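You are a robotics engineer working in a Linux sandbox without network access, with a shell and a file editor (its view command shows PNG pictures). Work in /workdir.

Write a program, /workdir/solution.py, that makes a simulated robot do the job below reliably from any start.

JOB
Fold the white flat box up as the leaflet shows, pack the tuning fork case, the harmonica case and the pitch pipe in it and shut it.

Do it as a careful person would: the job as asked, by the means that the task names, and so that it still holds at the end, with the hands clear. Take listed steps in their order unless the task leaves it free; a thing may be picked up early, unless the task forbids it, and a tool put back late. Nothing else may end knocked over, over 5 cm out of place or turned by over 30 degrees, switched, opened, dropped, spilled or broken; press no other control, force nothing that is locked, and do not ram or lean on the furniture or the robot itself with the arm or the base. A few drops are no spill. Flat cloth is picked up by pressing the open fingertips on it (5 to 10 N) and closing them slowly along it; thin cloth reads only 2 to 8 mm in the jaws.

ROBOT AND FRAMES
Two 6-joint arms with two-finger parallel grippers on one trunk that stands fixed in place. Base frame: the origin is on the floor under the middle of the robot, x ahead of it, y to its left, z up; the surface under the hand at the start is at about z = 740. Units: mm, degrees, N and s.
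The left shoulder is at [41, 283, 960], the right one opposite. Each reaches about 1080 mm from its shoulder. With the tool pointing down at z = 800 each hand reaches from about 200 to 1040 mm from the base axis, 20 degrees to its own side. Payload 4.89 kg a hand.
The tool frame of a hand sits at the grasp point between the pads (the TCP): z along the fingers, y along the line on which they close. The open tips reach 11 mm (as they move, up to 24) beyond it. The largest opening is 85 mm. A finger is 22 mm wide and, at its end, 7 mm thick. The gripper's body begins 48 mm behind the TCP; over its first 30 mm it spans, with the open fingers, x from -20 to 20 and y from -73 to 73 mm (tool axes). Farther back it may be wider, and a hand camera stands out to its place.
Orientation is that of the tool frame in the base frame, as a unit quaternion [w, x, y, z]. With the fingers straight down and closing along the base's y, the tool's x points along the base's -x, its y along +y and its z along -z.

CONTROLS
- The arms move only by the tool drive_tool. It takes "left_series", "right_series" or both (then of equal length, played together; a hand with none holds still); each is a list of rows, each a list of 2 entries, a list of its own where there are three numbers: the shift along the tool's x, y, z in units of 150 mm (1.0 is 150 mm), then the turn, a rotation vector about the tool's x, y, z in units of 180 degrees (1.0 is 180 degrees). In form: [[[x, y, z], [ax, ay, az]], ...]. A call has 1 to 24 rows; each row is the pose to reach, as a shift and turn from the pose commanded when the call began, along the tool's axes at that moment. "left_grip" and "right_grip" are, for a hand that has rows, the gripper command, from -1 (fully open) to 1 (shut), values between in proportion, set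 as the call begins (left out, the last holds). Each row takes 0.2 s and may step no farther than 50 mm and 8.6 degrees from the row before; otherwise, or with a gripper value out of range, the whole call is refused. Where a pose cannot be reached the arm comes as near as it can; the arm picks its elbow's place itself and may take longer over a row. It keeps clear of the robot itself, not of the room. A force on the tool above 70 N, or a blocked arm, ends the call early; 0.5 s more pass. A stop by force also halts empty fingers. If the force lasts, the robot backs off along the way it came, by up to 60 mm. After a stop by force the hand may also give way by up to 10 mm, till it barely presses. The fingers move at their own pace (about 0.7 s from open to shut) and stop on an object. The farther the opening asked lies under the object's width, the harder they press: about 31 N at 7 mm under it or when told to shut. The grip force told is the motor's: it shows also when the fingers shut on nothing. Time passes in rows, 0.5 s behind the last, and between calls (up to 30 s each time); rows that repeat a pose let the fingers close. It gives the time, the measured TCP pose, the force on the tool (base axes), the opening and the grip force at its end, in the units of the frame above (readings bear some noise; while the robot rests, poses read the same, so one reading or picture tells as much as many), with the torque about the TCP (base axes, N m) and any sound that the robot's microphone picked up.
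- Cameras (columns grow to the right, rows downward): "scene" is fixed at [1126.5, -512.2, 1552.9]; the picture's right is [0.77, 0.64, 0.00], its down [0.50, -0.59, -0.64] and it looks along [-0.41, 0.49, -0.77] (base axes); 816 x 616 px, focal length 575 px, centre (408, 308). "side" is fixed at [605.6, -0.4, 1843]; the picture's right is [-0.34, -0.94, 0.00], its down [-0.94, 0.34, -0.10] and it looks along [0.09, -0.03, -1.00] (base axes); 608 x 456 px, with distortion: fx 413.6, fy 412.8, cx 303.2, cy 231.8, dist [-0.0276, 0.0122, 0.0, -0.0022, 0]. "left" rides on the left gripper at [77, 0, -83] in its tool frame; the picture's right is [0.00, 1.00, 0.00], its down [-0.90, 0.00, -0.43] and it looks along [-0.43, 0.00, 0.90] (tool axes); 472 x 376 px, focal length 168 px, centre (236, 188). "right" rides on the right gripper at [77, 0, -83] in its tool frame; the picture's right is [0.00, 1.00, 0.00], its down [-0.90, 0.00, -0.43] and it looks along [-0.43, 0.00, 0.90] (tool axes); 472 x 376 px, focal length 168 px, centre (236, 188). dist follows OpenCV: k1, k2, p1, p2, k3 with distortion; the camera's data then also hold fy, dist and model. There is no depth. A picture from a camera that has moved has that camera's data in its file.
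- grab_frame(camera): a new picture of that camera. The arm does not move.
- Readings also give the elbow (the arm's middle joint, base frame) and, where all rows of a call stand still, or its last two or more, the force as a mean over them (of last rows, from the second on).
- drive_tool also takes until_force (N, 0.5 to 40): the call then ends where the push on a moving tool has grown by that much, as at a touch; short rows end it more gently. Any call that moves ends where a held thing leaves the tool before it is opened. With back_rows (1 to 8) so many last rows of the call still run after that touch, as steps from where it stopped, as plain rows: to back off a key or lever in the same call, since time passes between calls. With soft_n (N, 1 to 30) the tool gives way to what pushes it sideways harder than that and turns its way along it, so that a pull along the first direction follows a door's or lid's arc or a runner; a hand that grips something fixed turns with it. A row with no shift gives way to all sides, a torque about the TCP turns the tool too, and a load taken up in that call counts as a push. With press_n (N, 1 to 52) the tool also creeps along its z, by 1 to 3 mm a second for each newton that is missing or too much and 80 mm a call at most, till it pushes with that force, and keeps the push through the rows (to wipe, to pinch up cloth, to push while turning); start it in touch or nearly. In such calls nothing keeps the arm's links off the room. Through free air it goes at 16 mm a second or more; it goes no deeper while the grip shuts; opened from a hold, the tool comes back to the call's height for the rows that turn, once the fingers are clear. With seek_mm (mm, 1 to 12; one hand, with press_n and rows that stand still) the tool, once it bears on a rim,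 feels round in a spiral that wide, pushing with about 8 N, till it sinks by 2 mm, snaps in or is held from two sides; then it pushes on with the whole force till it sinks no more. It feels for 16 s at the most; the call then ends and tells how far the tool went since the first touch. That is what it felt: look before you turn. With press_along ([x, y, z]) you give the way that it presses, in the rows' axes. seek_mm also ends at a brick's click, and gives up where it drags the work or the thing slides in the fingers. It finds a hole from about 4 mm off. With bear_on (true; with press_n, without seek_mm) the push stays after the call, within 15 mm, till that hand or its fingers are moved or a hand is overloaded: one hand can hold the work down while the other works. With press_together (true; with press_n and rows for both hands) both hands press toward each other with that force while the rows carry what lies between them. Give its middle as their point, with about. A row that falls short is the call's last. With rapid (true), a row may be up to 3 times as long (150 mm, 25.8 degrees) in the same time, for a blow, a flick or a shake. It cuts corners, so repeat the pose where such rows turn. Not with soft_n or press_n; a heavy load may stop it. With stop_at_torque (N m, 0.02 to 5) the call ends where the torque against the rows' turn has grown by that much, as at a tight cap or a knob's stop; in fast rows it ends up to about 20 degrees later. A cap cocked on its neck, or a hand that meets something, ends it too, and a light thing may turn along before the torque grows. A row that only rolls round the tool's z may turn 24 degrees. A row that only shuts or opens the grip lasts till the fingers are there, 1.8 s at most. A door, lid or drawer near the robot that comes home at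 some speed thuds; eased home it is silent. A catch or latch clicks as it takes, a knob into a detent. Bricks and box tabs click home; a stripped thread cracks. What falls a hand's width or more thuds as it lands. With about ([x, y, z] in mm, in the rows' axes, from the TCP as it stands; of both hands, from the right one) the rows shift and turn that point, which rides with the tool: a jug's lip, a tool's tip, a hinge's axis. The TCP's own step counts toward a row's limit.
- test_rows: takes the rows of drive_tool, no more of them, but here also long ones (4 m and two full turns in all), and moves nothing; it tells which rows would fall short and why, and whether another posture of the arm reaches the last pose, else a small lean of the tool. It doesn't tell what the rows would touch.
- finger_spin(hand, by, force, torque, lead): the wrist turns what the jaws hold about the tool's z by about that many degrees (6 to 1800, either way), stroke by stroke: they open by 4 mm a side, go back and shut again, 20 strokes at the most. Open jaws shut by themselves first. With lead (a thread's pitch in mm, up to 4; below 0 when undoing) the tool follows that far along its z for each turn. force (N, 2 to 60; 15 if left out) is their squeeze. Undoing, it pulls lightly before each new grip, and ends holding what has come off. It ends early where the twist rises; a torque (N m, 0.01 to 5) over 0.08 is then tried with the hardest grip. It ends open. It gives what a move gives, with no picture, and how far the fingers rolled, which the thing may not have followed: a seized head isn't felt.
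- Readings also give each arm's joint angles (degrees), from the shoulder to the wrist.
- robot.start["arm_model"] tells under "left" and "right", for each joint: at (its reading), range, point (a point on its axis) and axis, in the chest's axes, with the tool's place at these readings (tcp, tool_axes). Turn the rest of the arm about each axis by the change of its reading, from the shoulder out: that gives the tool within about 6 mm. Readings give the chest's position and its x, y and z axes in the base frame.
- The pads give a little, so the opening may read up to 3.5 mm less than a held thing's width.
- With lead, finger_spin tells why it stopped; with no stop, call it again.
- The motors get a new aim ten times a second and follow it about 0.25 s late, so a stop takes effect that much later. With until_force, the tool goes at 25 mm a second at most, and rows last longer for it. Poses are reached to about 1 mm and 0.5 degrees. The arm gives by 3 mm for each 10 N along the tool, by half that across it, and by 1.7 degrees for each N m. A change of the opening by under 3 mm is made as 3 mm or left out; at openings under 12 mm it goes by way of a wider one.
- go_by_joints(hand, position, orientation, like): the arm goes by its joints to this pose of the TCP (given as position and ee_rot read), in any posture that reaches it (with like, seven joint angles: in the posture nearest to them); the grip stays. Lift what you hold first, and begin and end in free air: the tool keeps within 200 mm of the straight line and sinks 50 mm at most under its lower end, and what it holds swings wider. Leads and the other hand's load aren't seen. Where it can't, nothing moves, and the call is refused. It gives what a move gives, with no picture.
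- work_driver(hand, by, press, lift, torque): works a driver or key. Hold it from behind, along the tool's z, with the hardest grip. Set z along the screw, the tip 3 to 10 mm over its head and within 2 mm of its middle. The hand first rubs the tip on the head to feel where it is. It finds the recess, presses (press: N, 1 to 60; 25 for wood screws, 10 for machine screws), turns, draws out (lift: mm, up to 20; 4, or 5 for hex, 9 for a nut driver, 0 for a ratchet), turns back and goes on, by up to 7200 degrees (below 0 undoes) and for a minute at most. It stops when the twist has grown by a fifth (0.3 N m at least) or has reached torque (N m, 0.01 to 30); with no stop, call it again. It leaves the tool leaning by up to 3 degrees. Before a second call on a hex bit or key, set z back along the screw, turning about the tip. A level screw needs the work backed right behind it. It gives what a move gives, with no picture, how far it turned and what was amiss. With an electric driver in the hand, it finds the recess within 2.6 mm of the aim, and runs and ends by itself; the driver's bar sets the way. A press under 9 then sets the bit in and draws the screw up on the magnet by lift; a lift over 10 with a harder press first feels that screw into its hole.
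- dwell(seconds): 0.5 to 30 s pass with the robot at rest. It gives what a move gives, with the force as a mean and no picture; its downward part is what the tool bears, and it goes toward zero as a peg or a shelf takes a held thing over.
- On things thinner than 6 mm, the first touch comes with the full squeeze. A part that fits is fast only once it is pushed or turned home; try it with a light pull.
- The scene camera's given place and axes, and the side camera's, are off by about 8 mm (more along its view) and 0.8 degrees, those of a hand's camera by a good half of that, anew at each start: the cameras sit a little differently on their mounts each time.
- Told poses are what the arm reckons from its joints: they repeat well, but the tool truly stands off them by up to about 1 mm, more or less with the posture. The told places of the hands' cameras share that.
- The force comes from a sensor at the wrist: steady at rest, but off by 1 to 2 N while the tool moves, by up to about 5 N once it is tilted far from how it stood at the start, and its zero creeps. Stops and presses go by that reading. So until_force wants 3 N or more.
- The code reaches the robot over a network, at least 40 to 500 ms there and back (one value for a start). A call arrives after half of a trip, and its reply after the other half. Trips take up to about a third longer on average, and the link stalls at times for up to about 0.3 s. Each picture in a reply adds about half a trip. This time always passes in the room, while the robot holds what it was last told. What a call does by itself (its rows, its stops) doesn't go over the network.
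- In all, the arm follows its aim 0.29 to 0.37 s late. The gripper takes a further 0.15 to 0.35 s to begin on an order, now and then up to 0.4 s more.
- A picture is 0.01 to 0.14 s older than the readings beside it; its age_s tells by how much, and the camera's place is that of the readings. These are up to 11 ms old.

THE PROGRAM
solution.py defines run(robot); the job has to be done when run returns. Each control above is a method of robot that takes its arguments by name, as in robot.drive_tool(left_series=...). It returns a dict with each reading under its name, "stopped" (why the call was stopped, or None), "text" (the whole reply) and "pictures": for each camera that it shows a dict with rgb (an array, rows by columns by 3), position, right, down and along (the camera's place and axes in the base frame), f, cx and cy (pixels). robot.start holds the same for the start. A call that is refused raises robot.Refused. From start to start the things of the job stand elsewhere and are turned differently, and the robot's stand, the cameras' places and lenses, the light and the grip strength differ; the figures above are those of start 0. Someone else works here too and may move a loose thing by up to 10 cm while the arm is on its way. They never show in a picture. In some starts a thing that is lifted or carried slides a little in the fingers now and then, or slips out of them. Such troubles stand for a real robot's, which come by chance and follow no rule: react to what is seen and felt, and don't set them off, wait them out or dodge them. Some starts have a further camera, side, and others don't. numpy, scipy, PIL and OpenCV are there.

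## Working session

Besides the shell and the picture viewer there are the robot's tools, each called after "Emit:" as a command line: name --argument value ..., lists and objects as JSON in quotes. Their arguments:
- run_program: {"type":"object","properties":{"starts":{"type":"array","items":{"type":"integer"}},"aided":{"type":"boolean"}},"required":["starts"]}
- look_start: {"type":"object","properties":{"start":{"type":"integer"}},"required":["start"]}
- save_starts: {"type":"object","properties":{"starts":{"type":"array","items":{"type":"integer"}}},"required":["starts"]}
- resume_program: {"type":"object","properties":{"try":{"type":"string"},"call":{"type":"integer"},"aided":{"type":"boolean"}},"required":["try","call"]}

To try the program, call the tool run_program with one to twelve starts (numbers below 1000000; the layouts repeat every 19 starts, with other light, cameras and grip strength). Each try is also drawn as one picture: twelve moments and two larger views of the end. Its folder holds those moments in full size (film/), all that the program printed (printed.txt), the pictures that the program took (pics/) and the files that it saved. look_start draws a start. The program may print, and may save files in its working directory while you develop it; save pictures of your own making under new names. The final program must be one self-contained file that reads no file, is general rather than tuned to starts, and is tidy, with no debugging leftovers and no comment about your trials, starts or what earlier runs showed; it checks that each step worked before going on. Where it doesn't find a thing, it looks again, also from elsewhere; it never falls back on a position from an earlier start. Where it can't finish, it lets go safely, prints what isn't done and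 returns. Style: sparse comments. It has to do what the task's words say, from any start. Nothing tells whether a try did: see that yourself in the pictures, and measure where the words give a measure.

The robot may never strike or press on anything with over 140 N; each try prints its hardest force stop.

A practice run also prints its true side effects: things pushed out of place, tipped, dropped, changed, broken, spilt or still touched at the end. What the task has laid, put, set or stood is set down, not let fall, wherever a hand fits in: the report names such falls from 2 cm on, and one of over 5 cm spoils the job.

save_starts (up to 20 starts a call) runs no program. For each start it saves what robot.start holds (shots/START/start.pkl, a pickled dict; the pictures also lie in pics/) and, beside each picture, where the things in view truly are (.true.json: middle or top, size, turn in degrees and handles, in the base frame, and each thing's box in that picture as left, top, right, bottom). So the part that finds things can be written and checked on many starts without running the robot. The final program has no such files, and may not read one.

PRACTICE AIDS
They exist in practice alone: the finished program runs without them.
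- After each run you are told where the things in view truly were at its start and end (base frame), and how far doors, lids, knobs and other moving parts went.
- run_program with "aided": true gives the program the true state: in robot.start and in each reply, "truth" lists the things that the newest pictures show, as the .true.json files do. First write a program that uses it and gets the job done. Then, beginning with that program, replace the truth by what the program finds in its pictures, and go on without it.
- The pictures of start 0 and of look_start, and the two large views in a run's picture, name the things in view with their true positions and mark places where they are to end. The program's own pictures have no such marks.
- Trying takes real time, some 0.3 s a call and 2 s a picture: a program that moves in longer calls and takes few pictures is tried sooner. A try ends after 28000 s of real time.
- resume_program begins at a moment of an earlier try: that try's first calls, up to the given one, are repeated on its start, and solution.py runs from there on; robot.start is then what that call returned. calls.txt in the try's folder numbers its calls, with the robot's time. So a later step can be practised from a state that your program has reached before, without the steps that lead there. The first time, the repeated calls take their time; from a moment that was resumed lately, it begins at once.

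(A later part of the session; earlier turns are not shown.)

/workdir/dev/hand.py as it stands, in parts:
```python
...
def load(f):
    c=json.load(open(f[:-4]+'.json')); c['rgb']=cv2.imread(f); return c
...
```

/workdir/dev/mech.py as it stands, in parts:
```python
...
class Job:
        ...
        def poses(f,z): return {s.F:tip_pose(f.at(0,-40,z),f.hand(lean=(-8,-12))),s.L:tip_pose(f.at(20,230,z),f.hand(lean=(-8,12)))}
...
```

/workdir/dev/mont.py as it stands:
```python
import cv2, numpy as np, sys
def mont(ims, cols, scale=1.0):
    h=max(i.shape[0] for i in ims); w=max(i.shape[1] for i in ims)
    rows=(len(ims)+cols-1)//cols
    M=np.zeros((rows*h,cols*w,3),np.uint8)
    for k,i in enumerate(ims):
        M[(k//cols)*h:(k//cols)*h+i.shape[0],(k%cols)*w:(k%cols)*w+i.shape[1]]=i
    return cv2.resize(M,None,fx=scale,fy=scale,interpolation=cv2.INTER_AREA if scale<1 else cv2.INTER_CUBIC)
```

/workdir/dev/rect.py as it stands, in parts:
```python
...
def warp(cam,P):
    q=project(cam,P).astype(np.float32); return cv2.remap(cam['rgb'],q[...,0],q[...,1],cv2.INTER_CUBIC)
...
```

```bash
cd /workdir; cat dev/rect.py dev/kin.py dev/mock.py; python3 - <<'E'
import json,glob,pickle
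print(json.load(open('dev/poses.json')))
for s in range(19):
    T={}
    for f in glob.glob(f'shots/{s}/pics/*.true.json'):
        d=json.load(open(f))
        for t in (d if isinstance(d,list) else d.get('things',[])): T[t['name']]=t
    st=pickle.load(open(f'shots/{s}/start.pkl','rb'))
    print(s,[ (n[:5],[int(v) for v in T[n]['centre'][:2]],int(T[n]['yaw'])) for n in ('white flat box','tuning fork case','harmonica case','pitch pipe') if n in T],list(st['pictures']),[int(v) for v in st['left_position']],[int(v) for v in st['right_position']])
E
```

```text
import numpy as np,cv2,pickle,json,sys
sys.path.insert(0,'/workdir/dev')
from mont import mont
def project(cam,P):
    d=P-np.array(cam['position']); z=d@np.array(cam['along']); x=d@np.array(cam['right'])/z; y=d@np.array(cam['down'])/z
    if 'dist' in cam:
        k1,k2,p1,p2,k3=cam['dist']; r2=x*x+y*y; k=1+r2*(k1+r2*(k2+r2*k3))
        x,y=x*k+2*p1*x*y+p2*(r2+2*x*x),y*k+p1*(r2+2*y*y)+2*p2*x*y
    return np.stack([np.where(z>1,cam['f']*x+cam['cx']-.5,-99),cam.get('fy',cam['f'])*y+cam['cy']-.5],-1)
def warp(cam,P):
    q=project(cam,P).astype(np.float32); return cv2.remap(cam['rgb'],q[...,0],q[...,1],cv2.INTER_CUBIC)
if __name__=='__main__':
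    ims=[]
    for s in range(19):
        d=pickle.load(open(f'shots/{s}/start.pkl','rb'))
        X,Y=np.meshgrid(np.arange(1300,380,-3.),np.arange(750,-750,-3.),indexing='ij')
        im=warp(d['pictures']['side'],np.stack([X,Y,X*0+740],-1))[...,::-1].copy()
        for x in range(400,1300,100):
            r=int((1300-x)/3); cv2.line(im,(0,r),(25,r),(0,255,255)); cv2.line(im,(245,r),(255,r),(0,0,255)); cv2.putText(im,str(x),(26,r+4),0,.35,(0,255,255))
        cv2.putText(im,str(s),(440,30),0,1,(0,255,255),2); ims.append(im)
    cv2.imwrite('dev/m1.png',mont(ims,4))
    poses=json.load(open('dev/poses.json')); acc=[]
    for s in range(19):
        d=pickle.load(open(f'shots/{s}/start.pkl','rb')); c,a=poses[str(s)]
        U,Vv=np.meshgrid(np.arange(-160,160,1/3),np.arange(-200,340,1/3),indexing='ij')
        P=np.stack([c[0]+U*np.cos(a)-Vv*np.sin(a),c[1]+U*np.sin(a)+Vv*np.cos(a),U*0+743],-1)
        if s in (1,3,4,6,7,8,11,15,16,0): acc.append(cv2.cvtColor(warp(d['pictures']['scene'],P),cv2.COLOR_RGB2GRAY).astype(np.float32))
    ref=acc[2]; out=[]
    for a in acc:
        W=np.eye(3,dtype=np.float32)
        sm=lambda i,s: cv2.GaussianBlur(i,(0,0),s)
        try:
            for sg in (12,3): _,W=cv2.findTransformECC(sm(ref,sg),sm(a,sg),W,cv2.MOTION_HOMOGRAPHY,(3,40,1e-5),None,1)
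            out.append((cv2.warpPerspective(a,W,a.shape[::-1],flags=cv2.WARP_INVERSE_MAP|cv2.INTER_CUBIC),W))
        except Exception as e: print('skip')
    m=np.mean([o for o,_ in out],0); W=np.mean([w for _,w in out],0)
    m=cv2.warpPerspective(m,W,m.shape[::-1],flags=cv2.INTER_CUBIC); np.save('dev/blank.npy',m)
    im=cv2.cvtColor(np.clip((m-80)*1.9,0,255).astype(np.uint8),cv2.COLOR_GRAY2BGR)
    for v in range(-200,340,20): cv2.line(im,((v+200)*3,0),((v+200)*3,960),(255,120,0),1) if v%100==0 else cv2.line(im,((v+200)*3,0),((v+200)*3,15),(255,120,0),1); cv2.putText(im,str(v),((v+200)*3-10,28),0,.4,(0,255,255))
    for u in range(-160,160,20): cv2.line(im,(0,(u+160)*3),(1620 if u%100==0 else 15,(u+160)*3),(255,120,0),1); cv2.putText(im,str(u),(16,(u+160)*3+4),0,.4,(0,255,255))
    cv2.imwrite('dev/m2.png',im)
import numpy as np, pickle
from scipy.spatial.transform import Rotation as Ro
M=pickle.load(open('/workdir/shots/0/start.pkl','rb'))['arm_model']
CH=np.array([0,0,960.]); J=[0,1,3,4,5,6]
def rod(a,t):
    K=np.array([[0,-a[2],a[1]],[a[2],0,-a[0]],[-a[1],a[0],0]]); return np.eye(3)+np.sin(t)*K+(1-np.cos(t))*K@K
class Arm:
    def __init__(s,h):
        m=M[h]; s.h=h; s.at=np.radians(m['at'])[J]; s.rng=np.radians(m['range'])[J]; s.pt=np.array(m['point'])[J]+CH
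        s.ax=np.array(m['axis'])[J]; s.ax/=np.linalg.norm(s.ax,axis=1)[:,None]; s.tcp=np.array(m['tcp'])+CH; s.R0=np.array(m['tool_axes']).T; s.q=s.at.copy()
    def fk(s,q):
        R=np.eye(3); t=np.zeros(3); P=[];Ax=[]
        for i in range(6):
            P.append(R@s.pt[i]+t); Ax.append(R@s.ax[i]); Ri=rod(s.ax[i],q[i]-s.at[i]); t=t+R@(s.pt[i]-Ri@s.pt[i]); R=R@Ri
        return R@s.tcp+t,R@s.R0,np.array(P),np.array(Ax)
    def ik(s,p,R,q=None,it=40):
        q=(s.q if q is None else q).copy()
        for _ in range(it):
            a,B,P,Ax=s.fk(q); e=np.r_[p-a,300*Ro.from_matrix(R@B.T).as_rotvec()]
            if np.linalg.norm(e)<.05: break
            Jm=np.r_[np.cross(Ax,a-P).T,300*Ax.T]; d=Jm.T@np.linalg.solve(Jm@Jm.T+25*np.eye(6),e)
            q=np.clip(q+d*min(1,.3/np.abs(d).max()),s.rng[:,0],s.rng[:,1])
        return q,np.linalg.norm(e)
    def spheres(s,q,w=0):
        p,R,P,Ax=s.fk(q); L=hand_spheres(w); S=[np.r_[p+R@l[:3],l[3]] for l in L]
        def cap(a,b,r,n):
            for t in np.linspace(0,1,n): S.append(np.r_[a+(b-a)*t,r])
        z=R[:,2]; w3=p-242*z
        cap(p-140*z,p-260*z,42,5); cap(w3,P[4],42,3); 
        d=(P[4]-w3)/100; cap(P[4],P[4]+d*15,42,2); e=P[3]-P[4]; e/=np.linalg.norm(e); cap(P[4],P[3]+e*15,44,5); cap(P[3],P[2],45,10); cap(P[2],P[1],65,8)
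        return np.array(S)
def hand_spheres(w):
    yo=37.6-(85-w)/2; tip=11+np.sqrt(57.1**2-yo**2)-43.3; L=[]
    for sg in (1,-1):
        for x in (-7,7):
            for z in (4,14,24): L.append((x,sg*(w/2+3.5),tip-z,4))
        L+= [(0,sg*(w/2+8),tip-38,14),(0,sg*(w/2+17),tip-52,15),(0,sg*(w/4+35),tip/2-56,16),(0,sg*(47+w/20),-62,18),(0,sg*20,-60,20)]
    L+=[(0,0,-100,38),(0,0,-125,38),(-38,12,-90,19),(-38,-12,-90,19),(-38,12,-112,19),(-38,-12,-112,19),(80,0,-97,21),(55,0,-115,12)]
    return np.array(L)
NH=len(hand_spheres(0))
def gap(a,b):
    d=np.linalg.norm(a[:,None,:3]-b[None,:,:3],axis=2)-a[:,None,3]-b[None,:,3]; i=np.unravel_index(d.argmin(),d.shape); return d.min(),i
if __name__=='__main__':
    D=np.diag([-1.,1,-1]); A=Arm('right')
    for name,R in [('down',D),('side20',Ro.from_euler('x',20,degrees=True).as_matrix()@D),('side35',Ro.from_euler('x',35,degrees=True).as_matrix()@D),('fwd10',Ro.from_euler('y',-10,degrees=True).as_matrix()@D),('fwd20',Ro.from_euler('y',-20,degrees=True).as_matrix()@D),('back15',Ro.from_euler('y',15,degrees=True).as_matrix()@D)]:
        out=[]
        for y in (-400,-300,-200,-100,0,100,200):
            q=A.at.copy(); best=0
            for x in range(600,1150,5):
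                q,e=A.ik(np.array([x,y,741.])-24*R[:,2],R,q)
                if e>.5 or np.degrees(q[2])<18: break
                best=x
            out.append(best)
        print(name,out)
import sys,json,glob,pickle,importlib.util; sys.path.insert(0,'/workdir/dev')
from kin import *
class Mock:
    class Refused(Exception): pass
    def __init__(s,start,verbose=False):
        s.start=pickle.load(open(f'/workdir/shots/{start}/start.pkl','rb')); T={}
        for f in glob.glob(f'/workdir/shots/{start}/pics/*.true.json'):
            for t in json.load(open(f))['things']: T[t['name']]=t
        s.truth=s.start['truth']=list(T.values()); s.arm={h:Arm(h) for h in ('left','right')}; s.cmd={}; s.w={}; s.t=0; s.n=0; s.v=verbose; s.warn=[]
        for h,a in s.arm.items():
            s.cmd[h]=(np.array(s.start[h+'_position']),np.diag([-1.,1,-1])); a.q,_=a.ik(*s.cmd[h]); s.w[h]=85
    def reply(s,stopped=None):
        r={'stopped':stopped,'text':'time: 0','time':s.t,'truth':s.truth,'pictures':{}}
        for h,(p,R) in s.cmd.items():
            q=Ro.from_matrix(R).as_quat(); r.update({h+'_position':p.tolist(),h+'_ee_rot':[q[3],*q[:3]],h+'_ft_force':[0,0,0],h+'_torque':[0,0,0],h+'_width':s.w[h],h+'_gripper_force':0,h+'_joint angles':np.insert(np.degrees(s.arm[h].q),2,0).tolist()})
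        return r
    def grab_frame(s,camera):
        s.n+=1; return {'truth':s.truth,'pictures':s.start['pictures']}
    def dwell(s,seconds): s.t+=seconds; s.n+=1; return s.reply()
    def drive_tool(s,**k):
        s.n+=1; c0=dict(s.cmd); hs=[h for h in s.arm if h+'_series' in k]; n=len(k[hs[0]+'_series']); assert 1<=n<=24 and all(len(k[h+'_series'])==n for h in hs)
        for h in hs:
            if h+'_grip' in k: s.w[h]=(1-k[h+'_grip'])*42.5
        worst=(1e9,); err=0; el=999; low=1e9; j6=0
        for i in range(n):
            for h in hs:
                d,rv=k[h+'_series'][i]; p=c0[h][0]+c0[h][1]@np.array(d)*150; R=c0[h][1]@Ro.from_rotvec(np.array(rv)*np.pi).as_matrix()
                assert np.linalg.norm(p-s.cmd[h][0])<=50.01 and np.degrees(Ro.from_matrix(R@s.cmd[h][1].T).magnitude())<=8.61
                s.cmd[h]=(p,R); a=s.arm[h]; a.q,e=a.ik(p,R); err=max(err,e); el=min(el,np.degrees(a.q[2])); j6=max(j6,abs(np.degrees(a.q[5])))
            S=[a.spheres(a.q,s.w[h]) for h,a in s.arm.items()]; g,ij=gap(*S)
            if g<worst[0]: worst=(g,i,[int(x) if x<NH else 'arm%d'%(x-NH) for x in ij])
            low=min(low,min((x[NH:,2]-x[NH:,3]).min() for x in S))
        s.t+=n*.2+.8
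        if s.v or err>.5 or worst[0]<15 or el<20 or low<800 or j6>165:
            import traceback
            st=[f.name+':%d'%f.lineno for f in traceback.extract_stack() if f.filename.endswith('solution.py') and f.name not in('move','go','run')]
            print('   MOCK #%d'%s.n,'/'.join(st[-3:]),hs,'err %.1f elbow %.0f j6 %.0f low %.0f gap %.0f'%(err,el,j6,low,worst[0]),worst[1:])
        return s.reply()
if __name__=='__main__':
    sp=importlib.util.spec_from_file_location('sol','/workdir/solution.py'); m=importlib.util.module_from_spec(sp); sp.loader.exec_module(m); m.DRY=True; m.print=lambda *a,**k:None
    for st in sys.argv[1:]:
        r=Mock(int(st)); print('start',st); m.run(r); print(' time %.0f calls %d'%(r.t,r.n))
{'3': [[706.0, -64.0], 0.41624848143695264], '8': [[752.0, 59.0], 0.8757810422950294], '5': [[784.0, 138.0], 2.1642082724729685], '17': [[838.0, -138.0], 0.52075598674897], '9': [[789.0, 48.0], 0.22689280275926285], '2': [[616.0, 74.0], 3.126475014875162], '11': [[626.0, -86.0], 0.11495929788342693], '13': [[755.0, -45.0], 0.14311954788269288], '6': [[642.0, 105.0], 0.0649842918101487], '14': [[728.0, -148.0], 0.5759586531581288], '7': [[736.0, -9.0], -0.23764511204188088], '0': [[808.0, -11.0], 0.041102379277181356], '10': [[649.0, -17.0], -0.26492352459565516], '18': [[621.0, 124.0], -2.8787587453233767], '15': [[747.0, -39.0], 0.21139549366074817], '12': [[651.0, 56.0], 2.7514557556026475], '16': [[692.0, 88.0], -2.750632294631811], '4': [[682.0, -114.0], 0.2575434468946013], '1': [[793.0, -28.0], 0.4597754115099102]}
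0 [('white', [808, -11], 2), ('tunin', [805, 409], 58), ('harmo', [864, -349], -27), ('pitch', [667, -214], 57)] ['scene', 'right', 'left', 'side'] [636, 203, 983] [636, -257, 1029]
1 [('white', [793, -28], 26), ('tunin', [794, 371], 103), ('harmo', [737, -357], 173), ('pitch', [1031, -286], -126)] ['scene', 'right', 'left', 'side'] [523, 200, 979] [631, -302, 1031]
2 [('white', [616, 74], 179), ('tunin', [705, 345], 167), ('harmo', [853, -453], 176), ('pitch', [597, -407], 2)] ['scene', 'right', 'left', 'side'] [641, 241, 1074] [656, -279, 1003]
3 [('white', [706, -64], 24), ('tunin', [860, 430], -72), ('harmo', [746, -302], 59), ('pitch', [854, -306], 55)] ['scene', 'right', 'left', 'side'] [615, 219, 977] [690, -383, 1062]
4 [('white', [682, -114], 15), ('tunin', [608, 295], 20), ('harmo', [605, -416], -155), ('pitch', [792, -398], -47)] ['scene', 'right', 'left', 'side'] [556, 66, 1028] [529, -425, 981]
5 [('white', [784, 138], 124), ('tunin', [601, 315], 117), ('harmo', [644, -291], -151), ('pitch', [845, -280], -23)] ['scene', 'right', 'left', 'side'] [664, 289, 1068] [605, -170, 1003]
6 [('white', [642, 105], 4), ('tunin', [675, 518], -69), ('harmo', [618, -307], -158), ('pitch', [906, -155], -155)] ['scene', 'right', 'left', 'side'] [660, 353, 1064] [591, -182, 1029]
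7 [('white', [736, -9], -14), ('tunin', [824, 396], 172), ('harmo', [831, -275], 70), ('pitch', [659, -227], -35)] ['scene', 'right', 'left', 'side'] [531, 178, 1009] [709, -373, 1026]
8 [('white', [752, 59], 50), ('tunin', [702, 476], -24), ('harmo', [621, -311], 69), ('pitch', [931, -316], 90)] ['scene', 'right', 'left', 'side'] [646, 229, 1077] [675, -279, 1030]
9 [('white', [789, 48], 13), ('tunin', [644, 455], -6), ('harmo', [750, -268], -18), ('pitch', [562, -186], 150)] ['scene', 'right', 'left', 'side'] [674, 369, 983] [524, -196, 1076]
10 [('white', [649, -17], -15), ('tunin', [699, 382], 119), ('harmo', [569, -386], -131), ('pitch', [712, -326], 158)] ['scene', 'right', 'left', 'side'] [537, 160, 979] [679, -385, 1037]
11 [('white', [626, -86], 7), ('tunin', [589, 314], -156), ('harmo', [631, -410], -2), ('pitch', [814, -390], -133)] ['scene', 'right', 'left', 'side'] [601, 128, 1031] [604, -437, 1040]
12 [('white', [651, 56], 158), ('tunin', [744, 345], -178), ('harmo', [672, -348], -60), ('pitch', [783, -339], -75)] ['scene', 'right', 'left', 'side'] [568, 192, 1049] [584, -236, 974]
13 [('white', [755, -45], 8), ('tunin', [769, 392], -100), ('harmo', [716, -313], -62), ('pitch', [832, -331], -161)] ['scene', 'right', 'left', 'side'] [648, 271, 1065] [586, -331, 1062]
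14 [('white', [728, -148], 33), ('tunin', [697, 410], -81), ('harmo', [692, -453], -82), ('pitch', [859, -472], 59)] ['scene', 'right', 'left', 'side'] [553, 84, 1003] [519, -447, 1079]
15 [('white', [747, -39], 12), ('tunin', [679, 365], 150), ('harmo', [703, -301], -176), ('pitch', [877, -372], -166)] ['scene', 'right', 'left', 'side'] [545, 131, 1029] [556, -282, 984]
16 [('white', [692, 88], -158), ('tunin', [834, 394], 114), ('harmo', [972, -353], -104), ('pitch', [803, -354], 147)] ['scene', 'right', 'left', 'side'] [596, 198, 1026] [677, -360, 1018]
17 [('white', [838, -138], 30), ('tunin', [830, 258], 172), ('harmo', [712, -384], 68), ('pitch', [805, -430], 140)] ['scene', 'right', 'left', 'side'] [557, 58, 1047] [668, -380, 1052]
18 [('white', [621, 124], -165), ('tunin', [794, 427], 116), ('harmo', [620, -300], -79), ('pitch', [857, -231], -31)] ['scene', 'right', 'left', 'side'] [568, 275, 1003] [728, -326, 997]
```

```bash
cd /workdir; python3 - <<'E'
import sys; sys.path.insert(0,'dev')
from rect import *
ims=[]
for s in range(19):
    d=pickle.load(open(f'shots/{s}/start.pkl','rb'))
    im=cv2.resize(d['pictures']['scene']['rgb'][...,::-1].copy(),None,fx=.45,fy=.45,interpolation=cv2.INTER_AREA); cv2.putText(im,str(s),(5,22),0,.7,(0,255,255),2); ims.append(im)
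cv2.imwrite('dev/m1.png',mont(ims,5))
ims=[]
for s in range(19):
    d=pickle.load(open(f'shots/{s}/start.pkl','rb'))
    X,Y=np.meshgrid(np.arange(1300,380,-4.),np.arange(750,-750,-4.),indexing='ij')
    im=warp(d['pictures']['side'],np.stack([X,Y,X*0+740],-1))[...,::-1].copy()
    for x in range(400,1300,100):
        r=int((1300-x)/4); cv2.line(im,(0,r),(15,r),(0,255,255)); cv2.putText(im,str(x),(16,r+4),0,.33,(0,255,255))
    cv2.putText(im,str(s),(330,25),0,.8,(0,255,255),2); ims.append(im)
cv2.imwrite('dev/m2.png',mont(ims,5))
print({k:(v if k!='rgb' else v.shape) for k,v in d['pictures']['left'].items()}); print({k:(v if k!='rgb' else v.shape) for k,v in d['pictures']['side'].items()})
for s in (19,38,57,76):
    d=pickle.load(open(f'shots/{s}/start.pkl','rb')); print(s,list(d['pictures']),[ (round(p['f'],1),p['rgb'].shape,'dist' in p) for p in d['pictures'].values()])
E
```

```text
{'position': array([ 490.8,  275.4, 1086.8]), 'right': array([ 1.9e-03,  1.0e+00, -9.0e-04]), 'down': array([ 0.9027, -0.0014,  0.4302]), 'along': array([ 0.4302, -0.0017, -0.9027]), 'f': 168.2, 'cx': 236.0, 'cy': 188.0, 'age_s': 0.04, 'rgb': (376, 472, 3)}
{'position': array([ 294.5,   24.1, 2119. ]), 'right': array([ 0.0581, -0.9983,  0.    ]), 'down': array([-0.9557, -0.0557, -0.2889]), 'along': array([ 0.2884,  0.0168, -0.9574]), 'f': 602.4, 'cx': 303.2, 'cy': 231.8, 'fy': 601.2, 'dist': array([-0.0276,  0.0122,  0.    , -0.0022,  0.    ]), 'model': 'radial', 'age_s': 0.027, 'rgb': (456, 608, 3)}
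19 ['scene', 'right', 'left', 'side'] [(684.8, (616, 816, 3), False), (168.2, (376, 472, 3), False), (168.2, (376, 472, 3), False), (415.1, (456, 608, 3), True)]
38 ['scene', 'right', 'left', 'side'] [(669.2, (616, 816, 3), False), (168.2, (376, 472, 3), False), (168.2, (376, 472, 3), False), (433.5, (456, 608, 3), True)]
57 ['scene', 'right', 'left', 'side'] [(641.3, (616, 816, 3), False), (168.2, (376, 472, 3), False), (168.2, (376, 472, 3), False), (425.6, (456, 608, 3), True)]
76 ['scene', 'right', 'left', 'side'] [(846.2, (616, 816, 3), False), (168.2, (376, 472, 3), False), (168.2, (376, 472, 3), False), (390.0, (456, 608, 3), True)]
```

View /workdir/dev/m1.png

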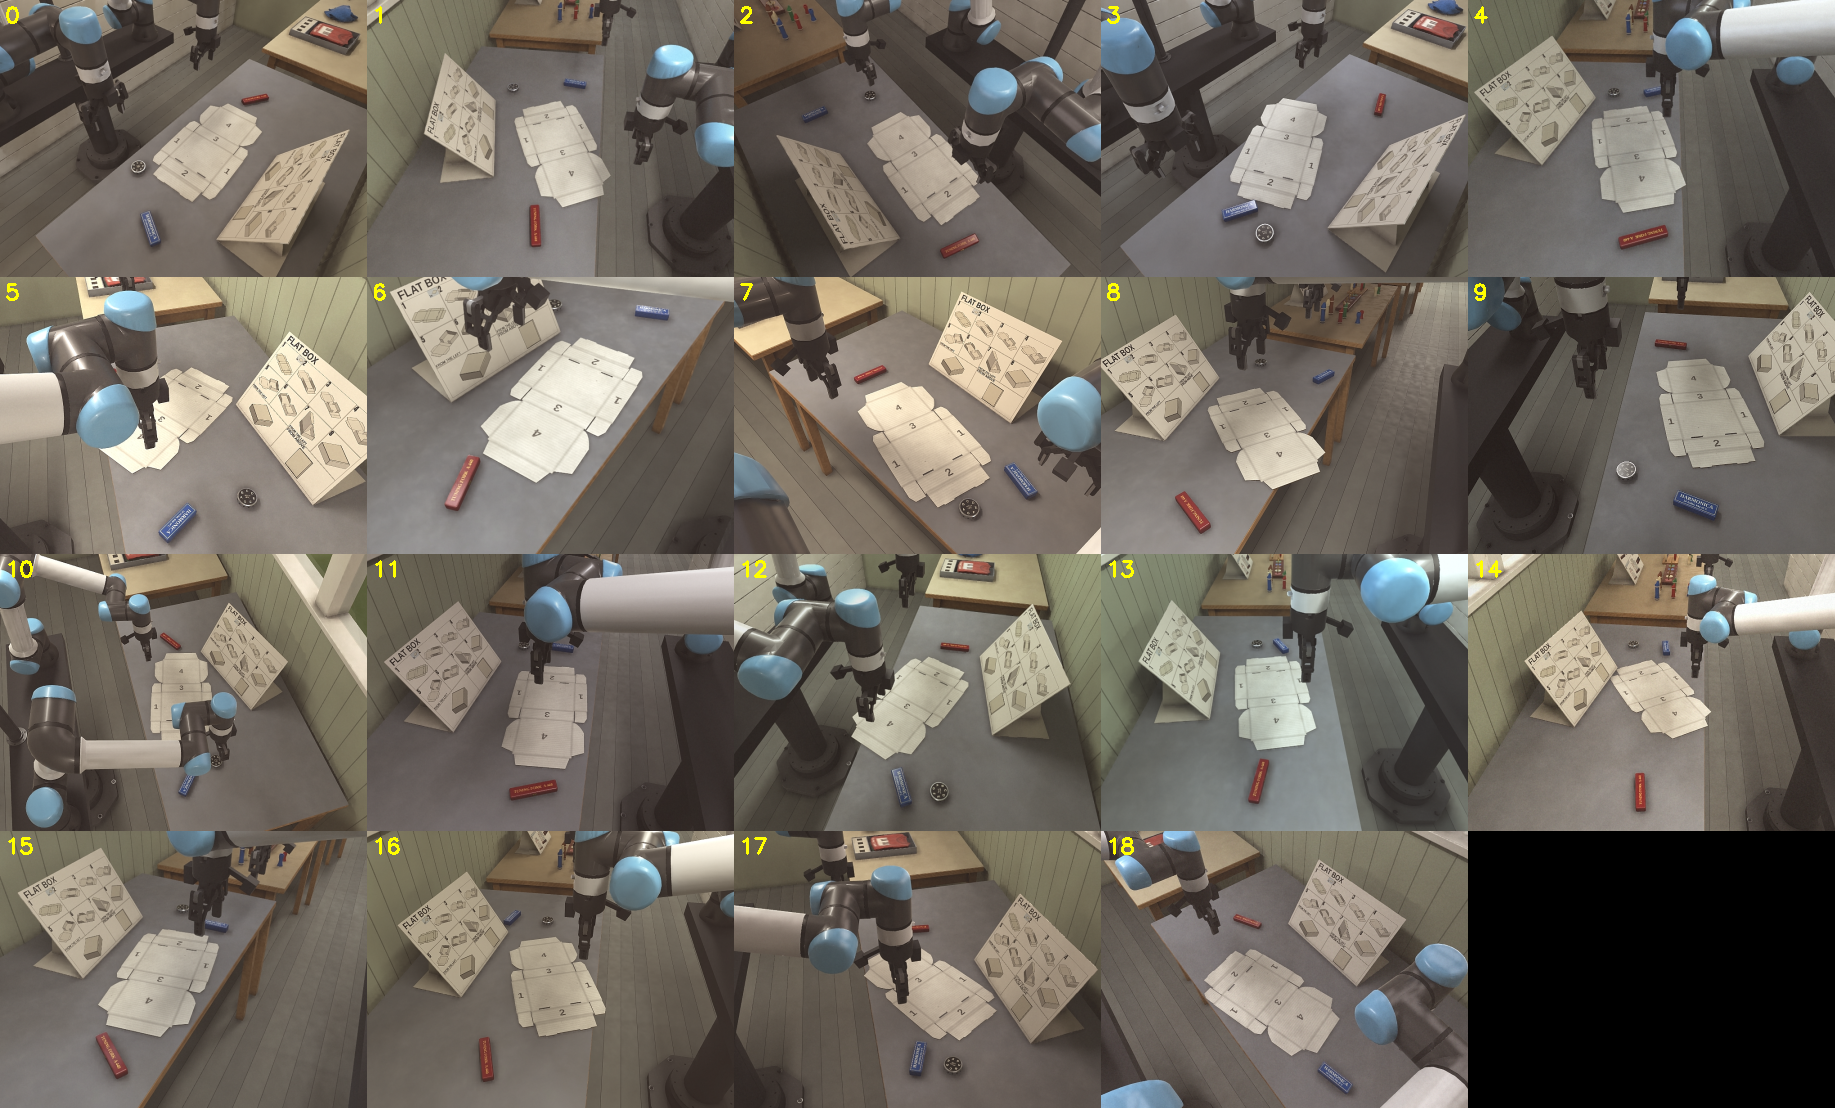

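View /workdir/dev/m2.png

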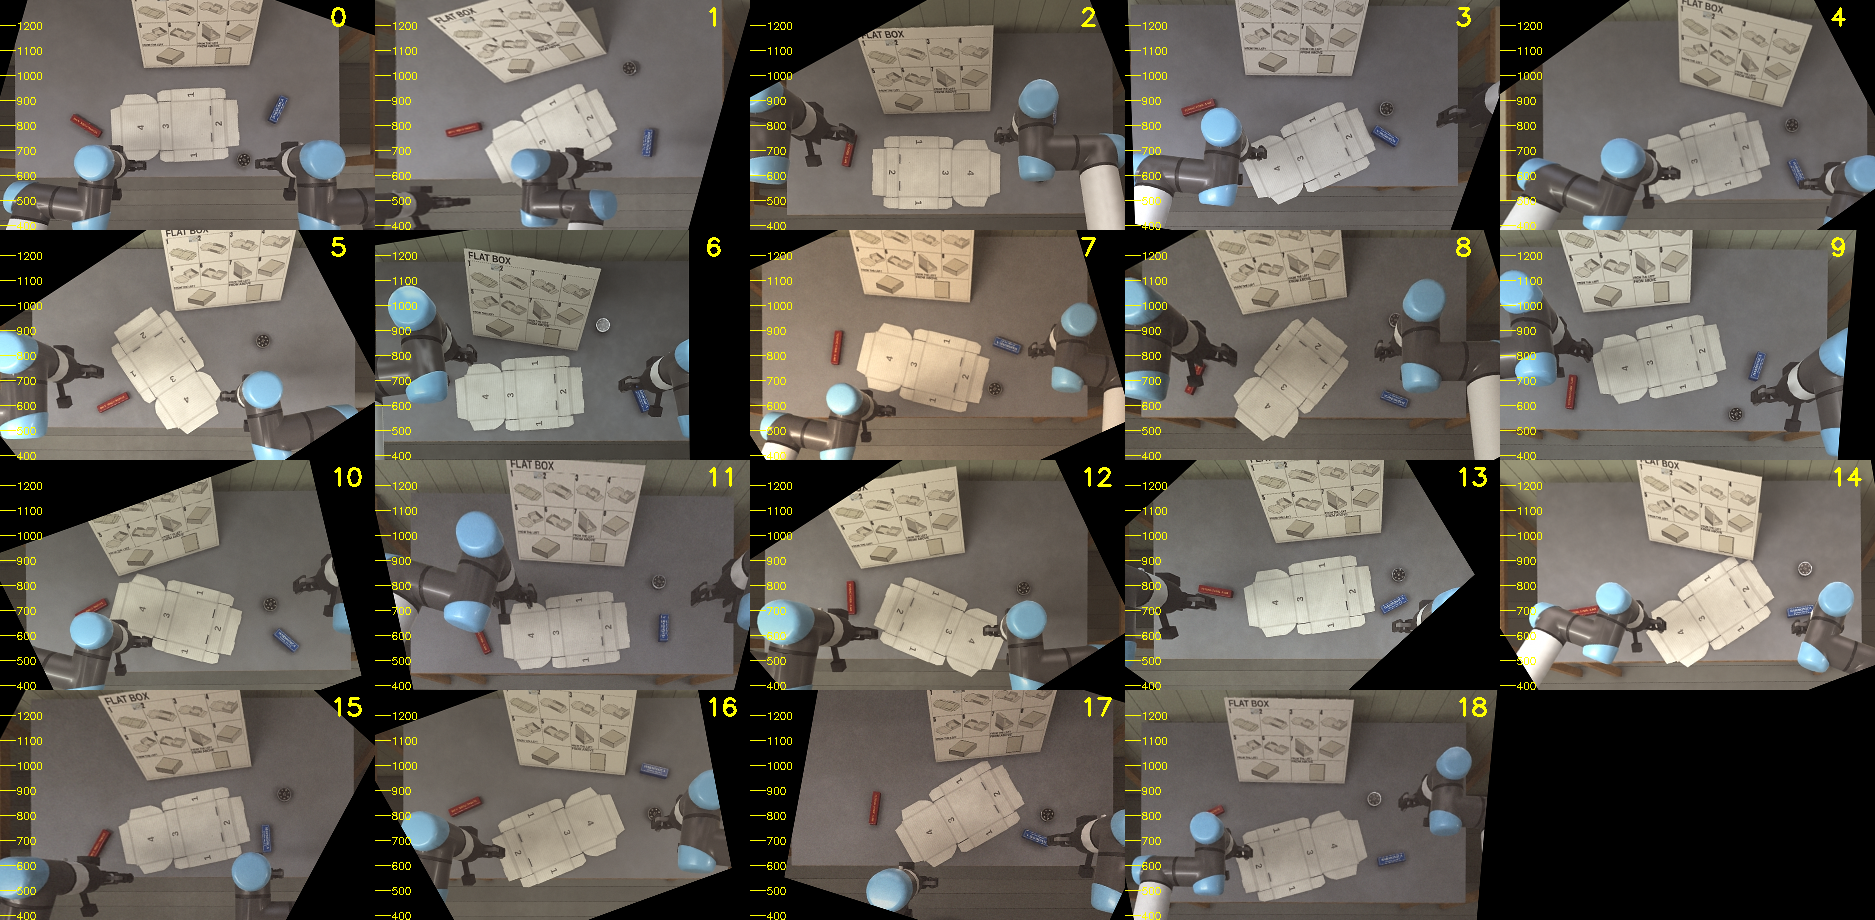

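```bash
cd /workdir; python3 - <<'E'
import sys; sys.path.insert(0,'dev')
from rect import *
ims=[]
for s in (1,6,8,14,17,5):
    d=pickle.load(open(f'shots/{s}/start.pkl','rb'))
    for h in ('left','right'):
        im=d['pictures'][h]['rgb'][...,::-1].copy(); cv2.putText(im,f'{s} {h}',(5,22),0,.6,(0,255,255),1); ims.append(im)
cv2.imwrite('dev/m1.png',mont(ims,4))
E
```

```text
(no output)
```

View /workdir/dev/m1.png

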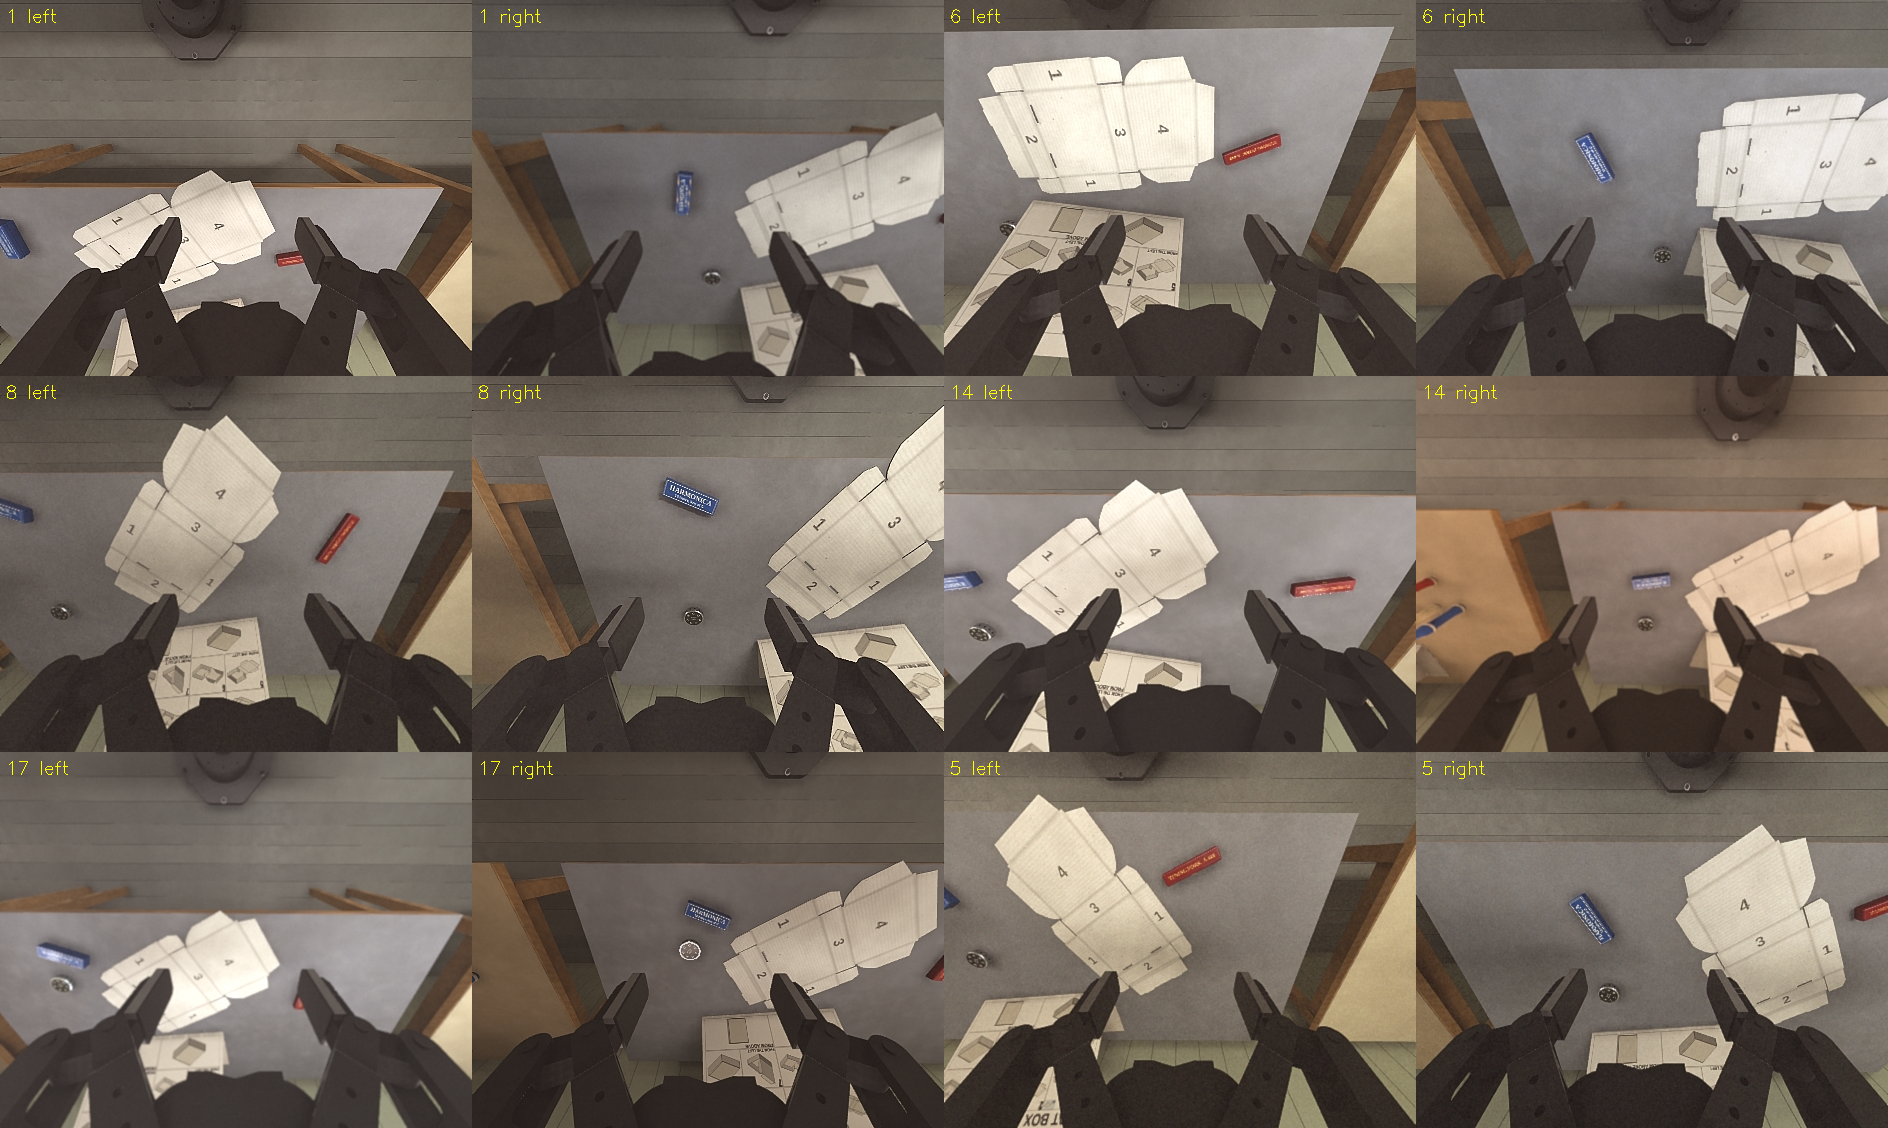

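```bash
cd /workdir; python3 - <<'E'
import sys,glob,json; sys.path.insert(0,'dev')
from rect import *
ims=[]
for s in (2,11,13,15,12):
    got=[]
    for f in sorted(glob.glob(f'runs/029_start{s}/pics/*_left.json')+glob.glob(f'runs/029_start{s}/pics/*_right.json')):
        c=json.load(open(f)); p=c.get('position') or c.get('camera',{}).get('position')
        if 912<p[2]<922 and abs(p[1])>230 and int(f.split('/')[-1][:3])>135 and int(f.split('/')[-1][:3])<192: got.append(f)
    print(s,[g.split('/')[-1] for g in got])
    for f in ([got[0],got[1],got[-1]] if s in (2,11) else got[-1:]):
        im=cv2.imread(f[:-4]+'png')[90:290,136:336]; ims.append(cv2.resize(im,None,fx=2,fy=2,interpolation=cv2.INTER_CUBIC))
print(c)
cv2.imwrite('dev/m1.png',mont(ims,3))
E
```

```text
2 ['156_left.json', '166_right.json', '182_right.json']
11 ['161_left.json', '171_right.json', '181_right.json']
13 ['160_left.json', '170_right.json', '180_right.json']
15 ['161_left.json', '171_right.json', '181_right.json']
12 ['159_left.json', '169_right.json', '179_right.json', '185_right.json']
{'position': [546.9, 194.3, 929.3], 'right': [0.0202, 0.9066, -0.4214], 'down': [0.9058, 0.1619, 0.3916], 'along': [0.4233, -0.3897, -0.818], 'f': 168.2, 'cx': 236.0, 'cy': 188.0, 'age_s': 0.028}
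```

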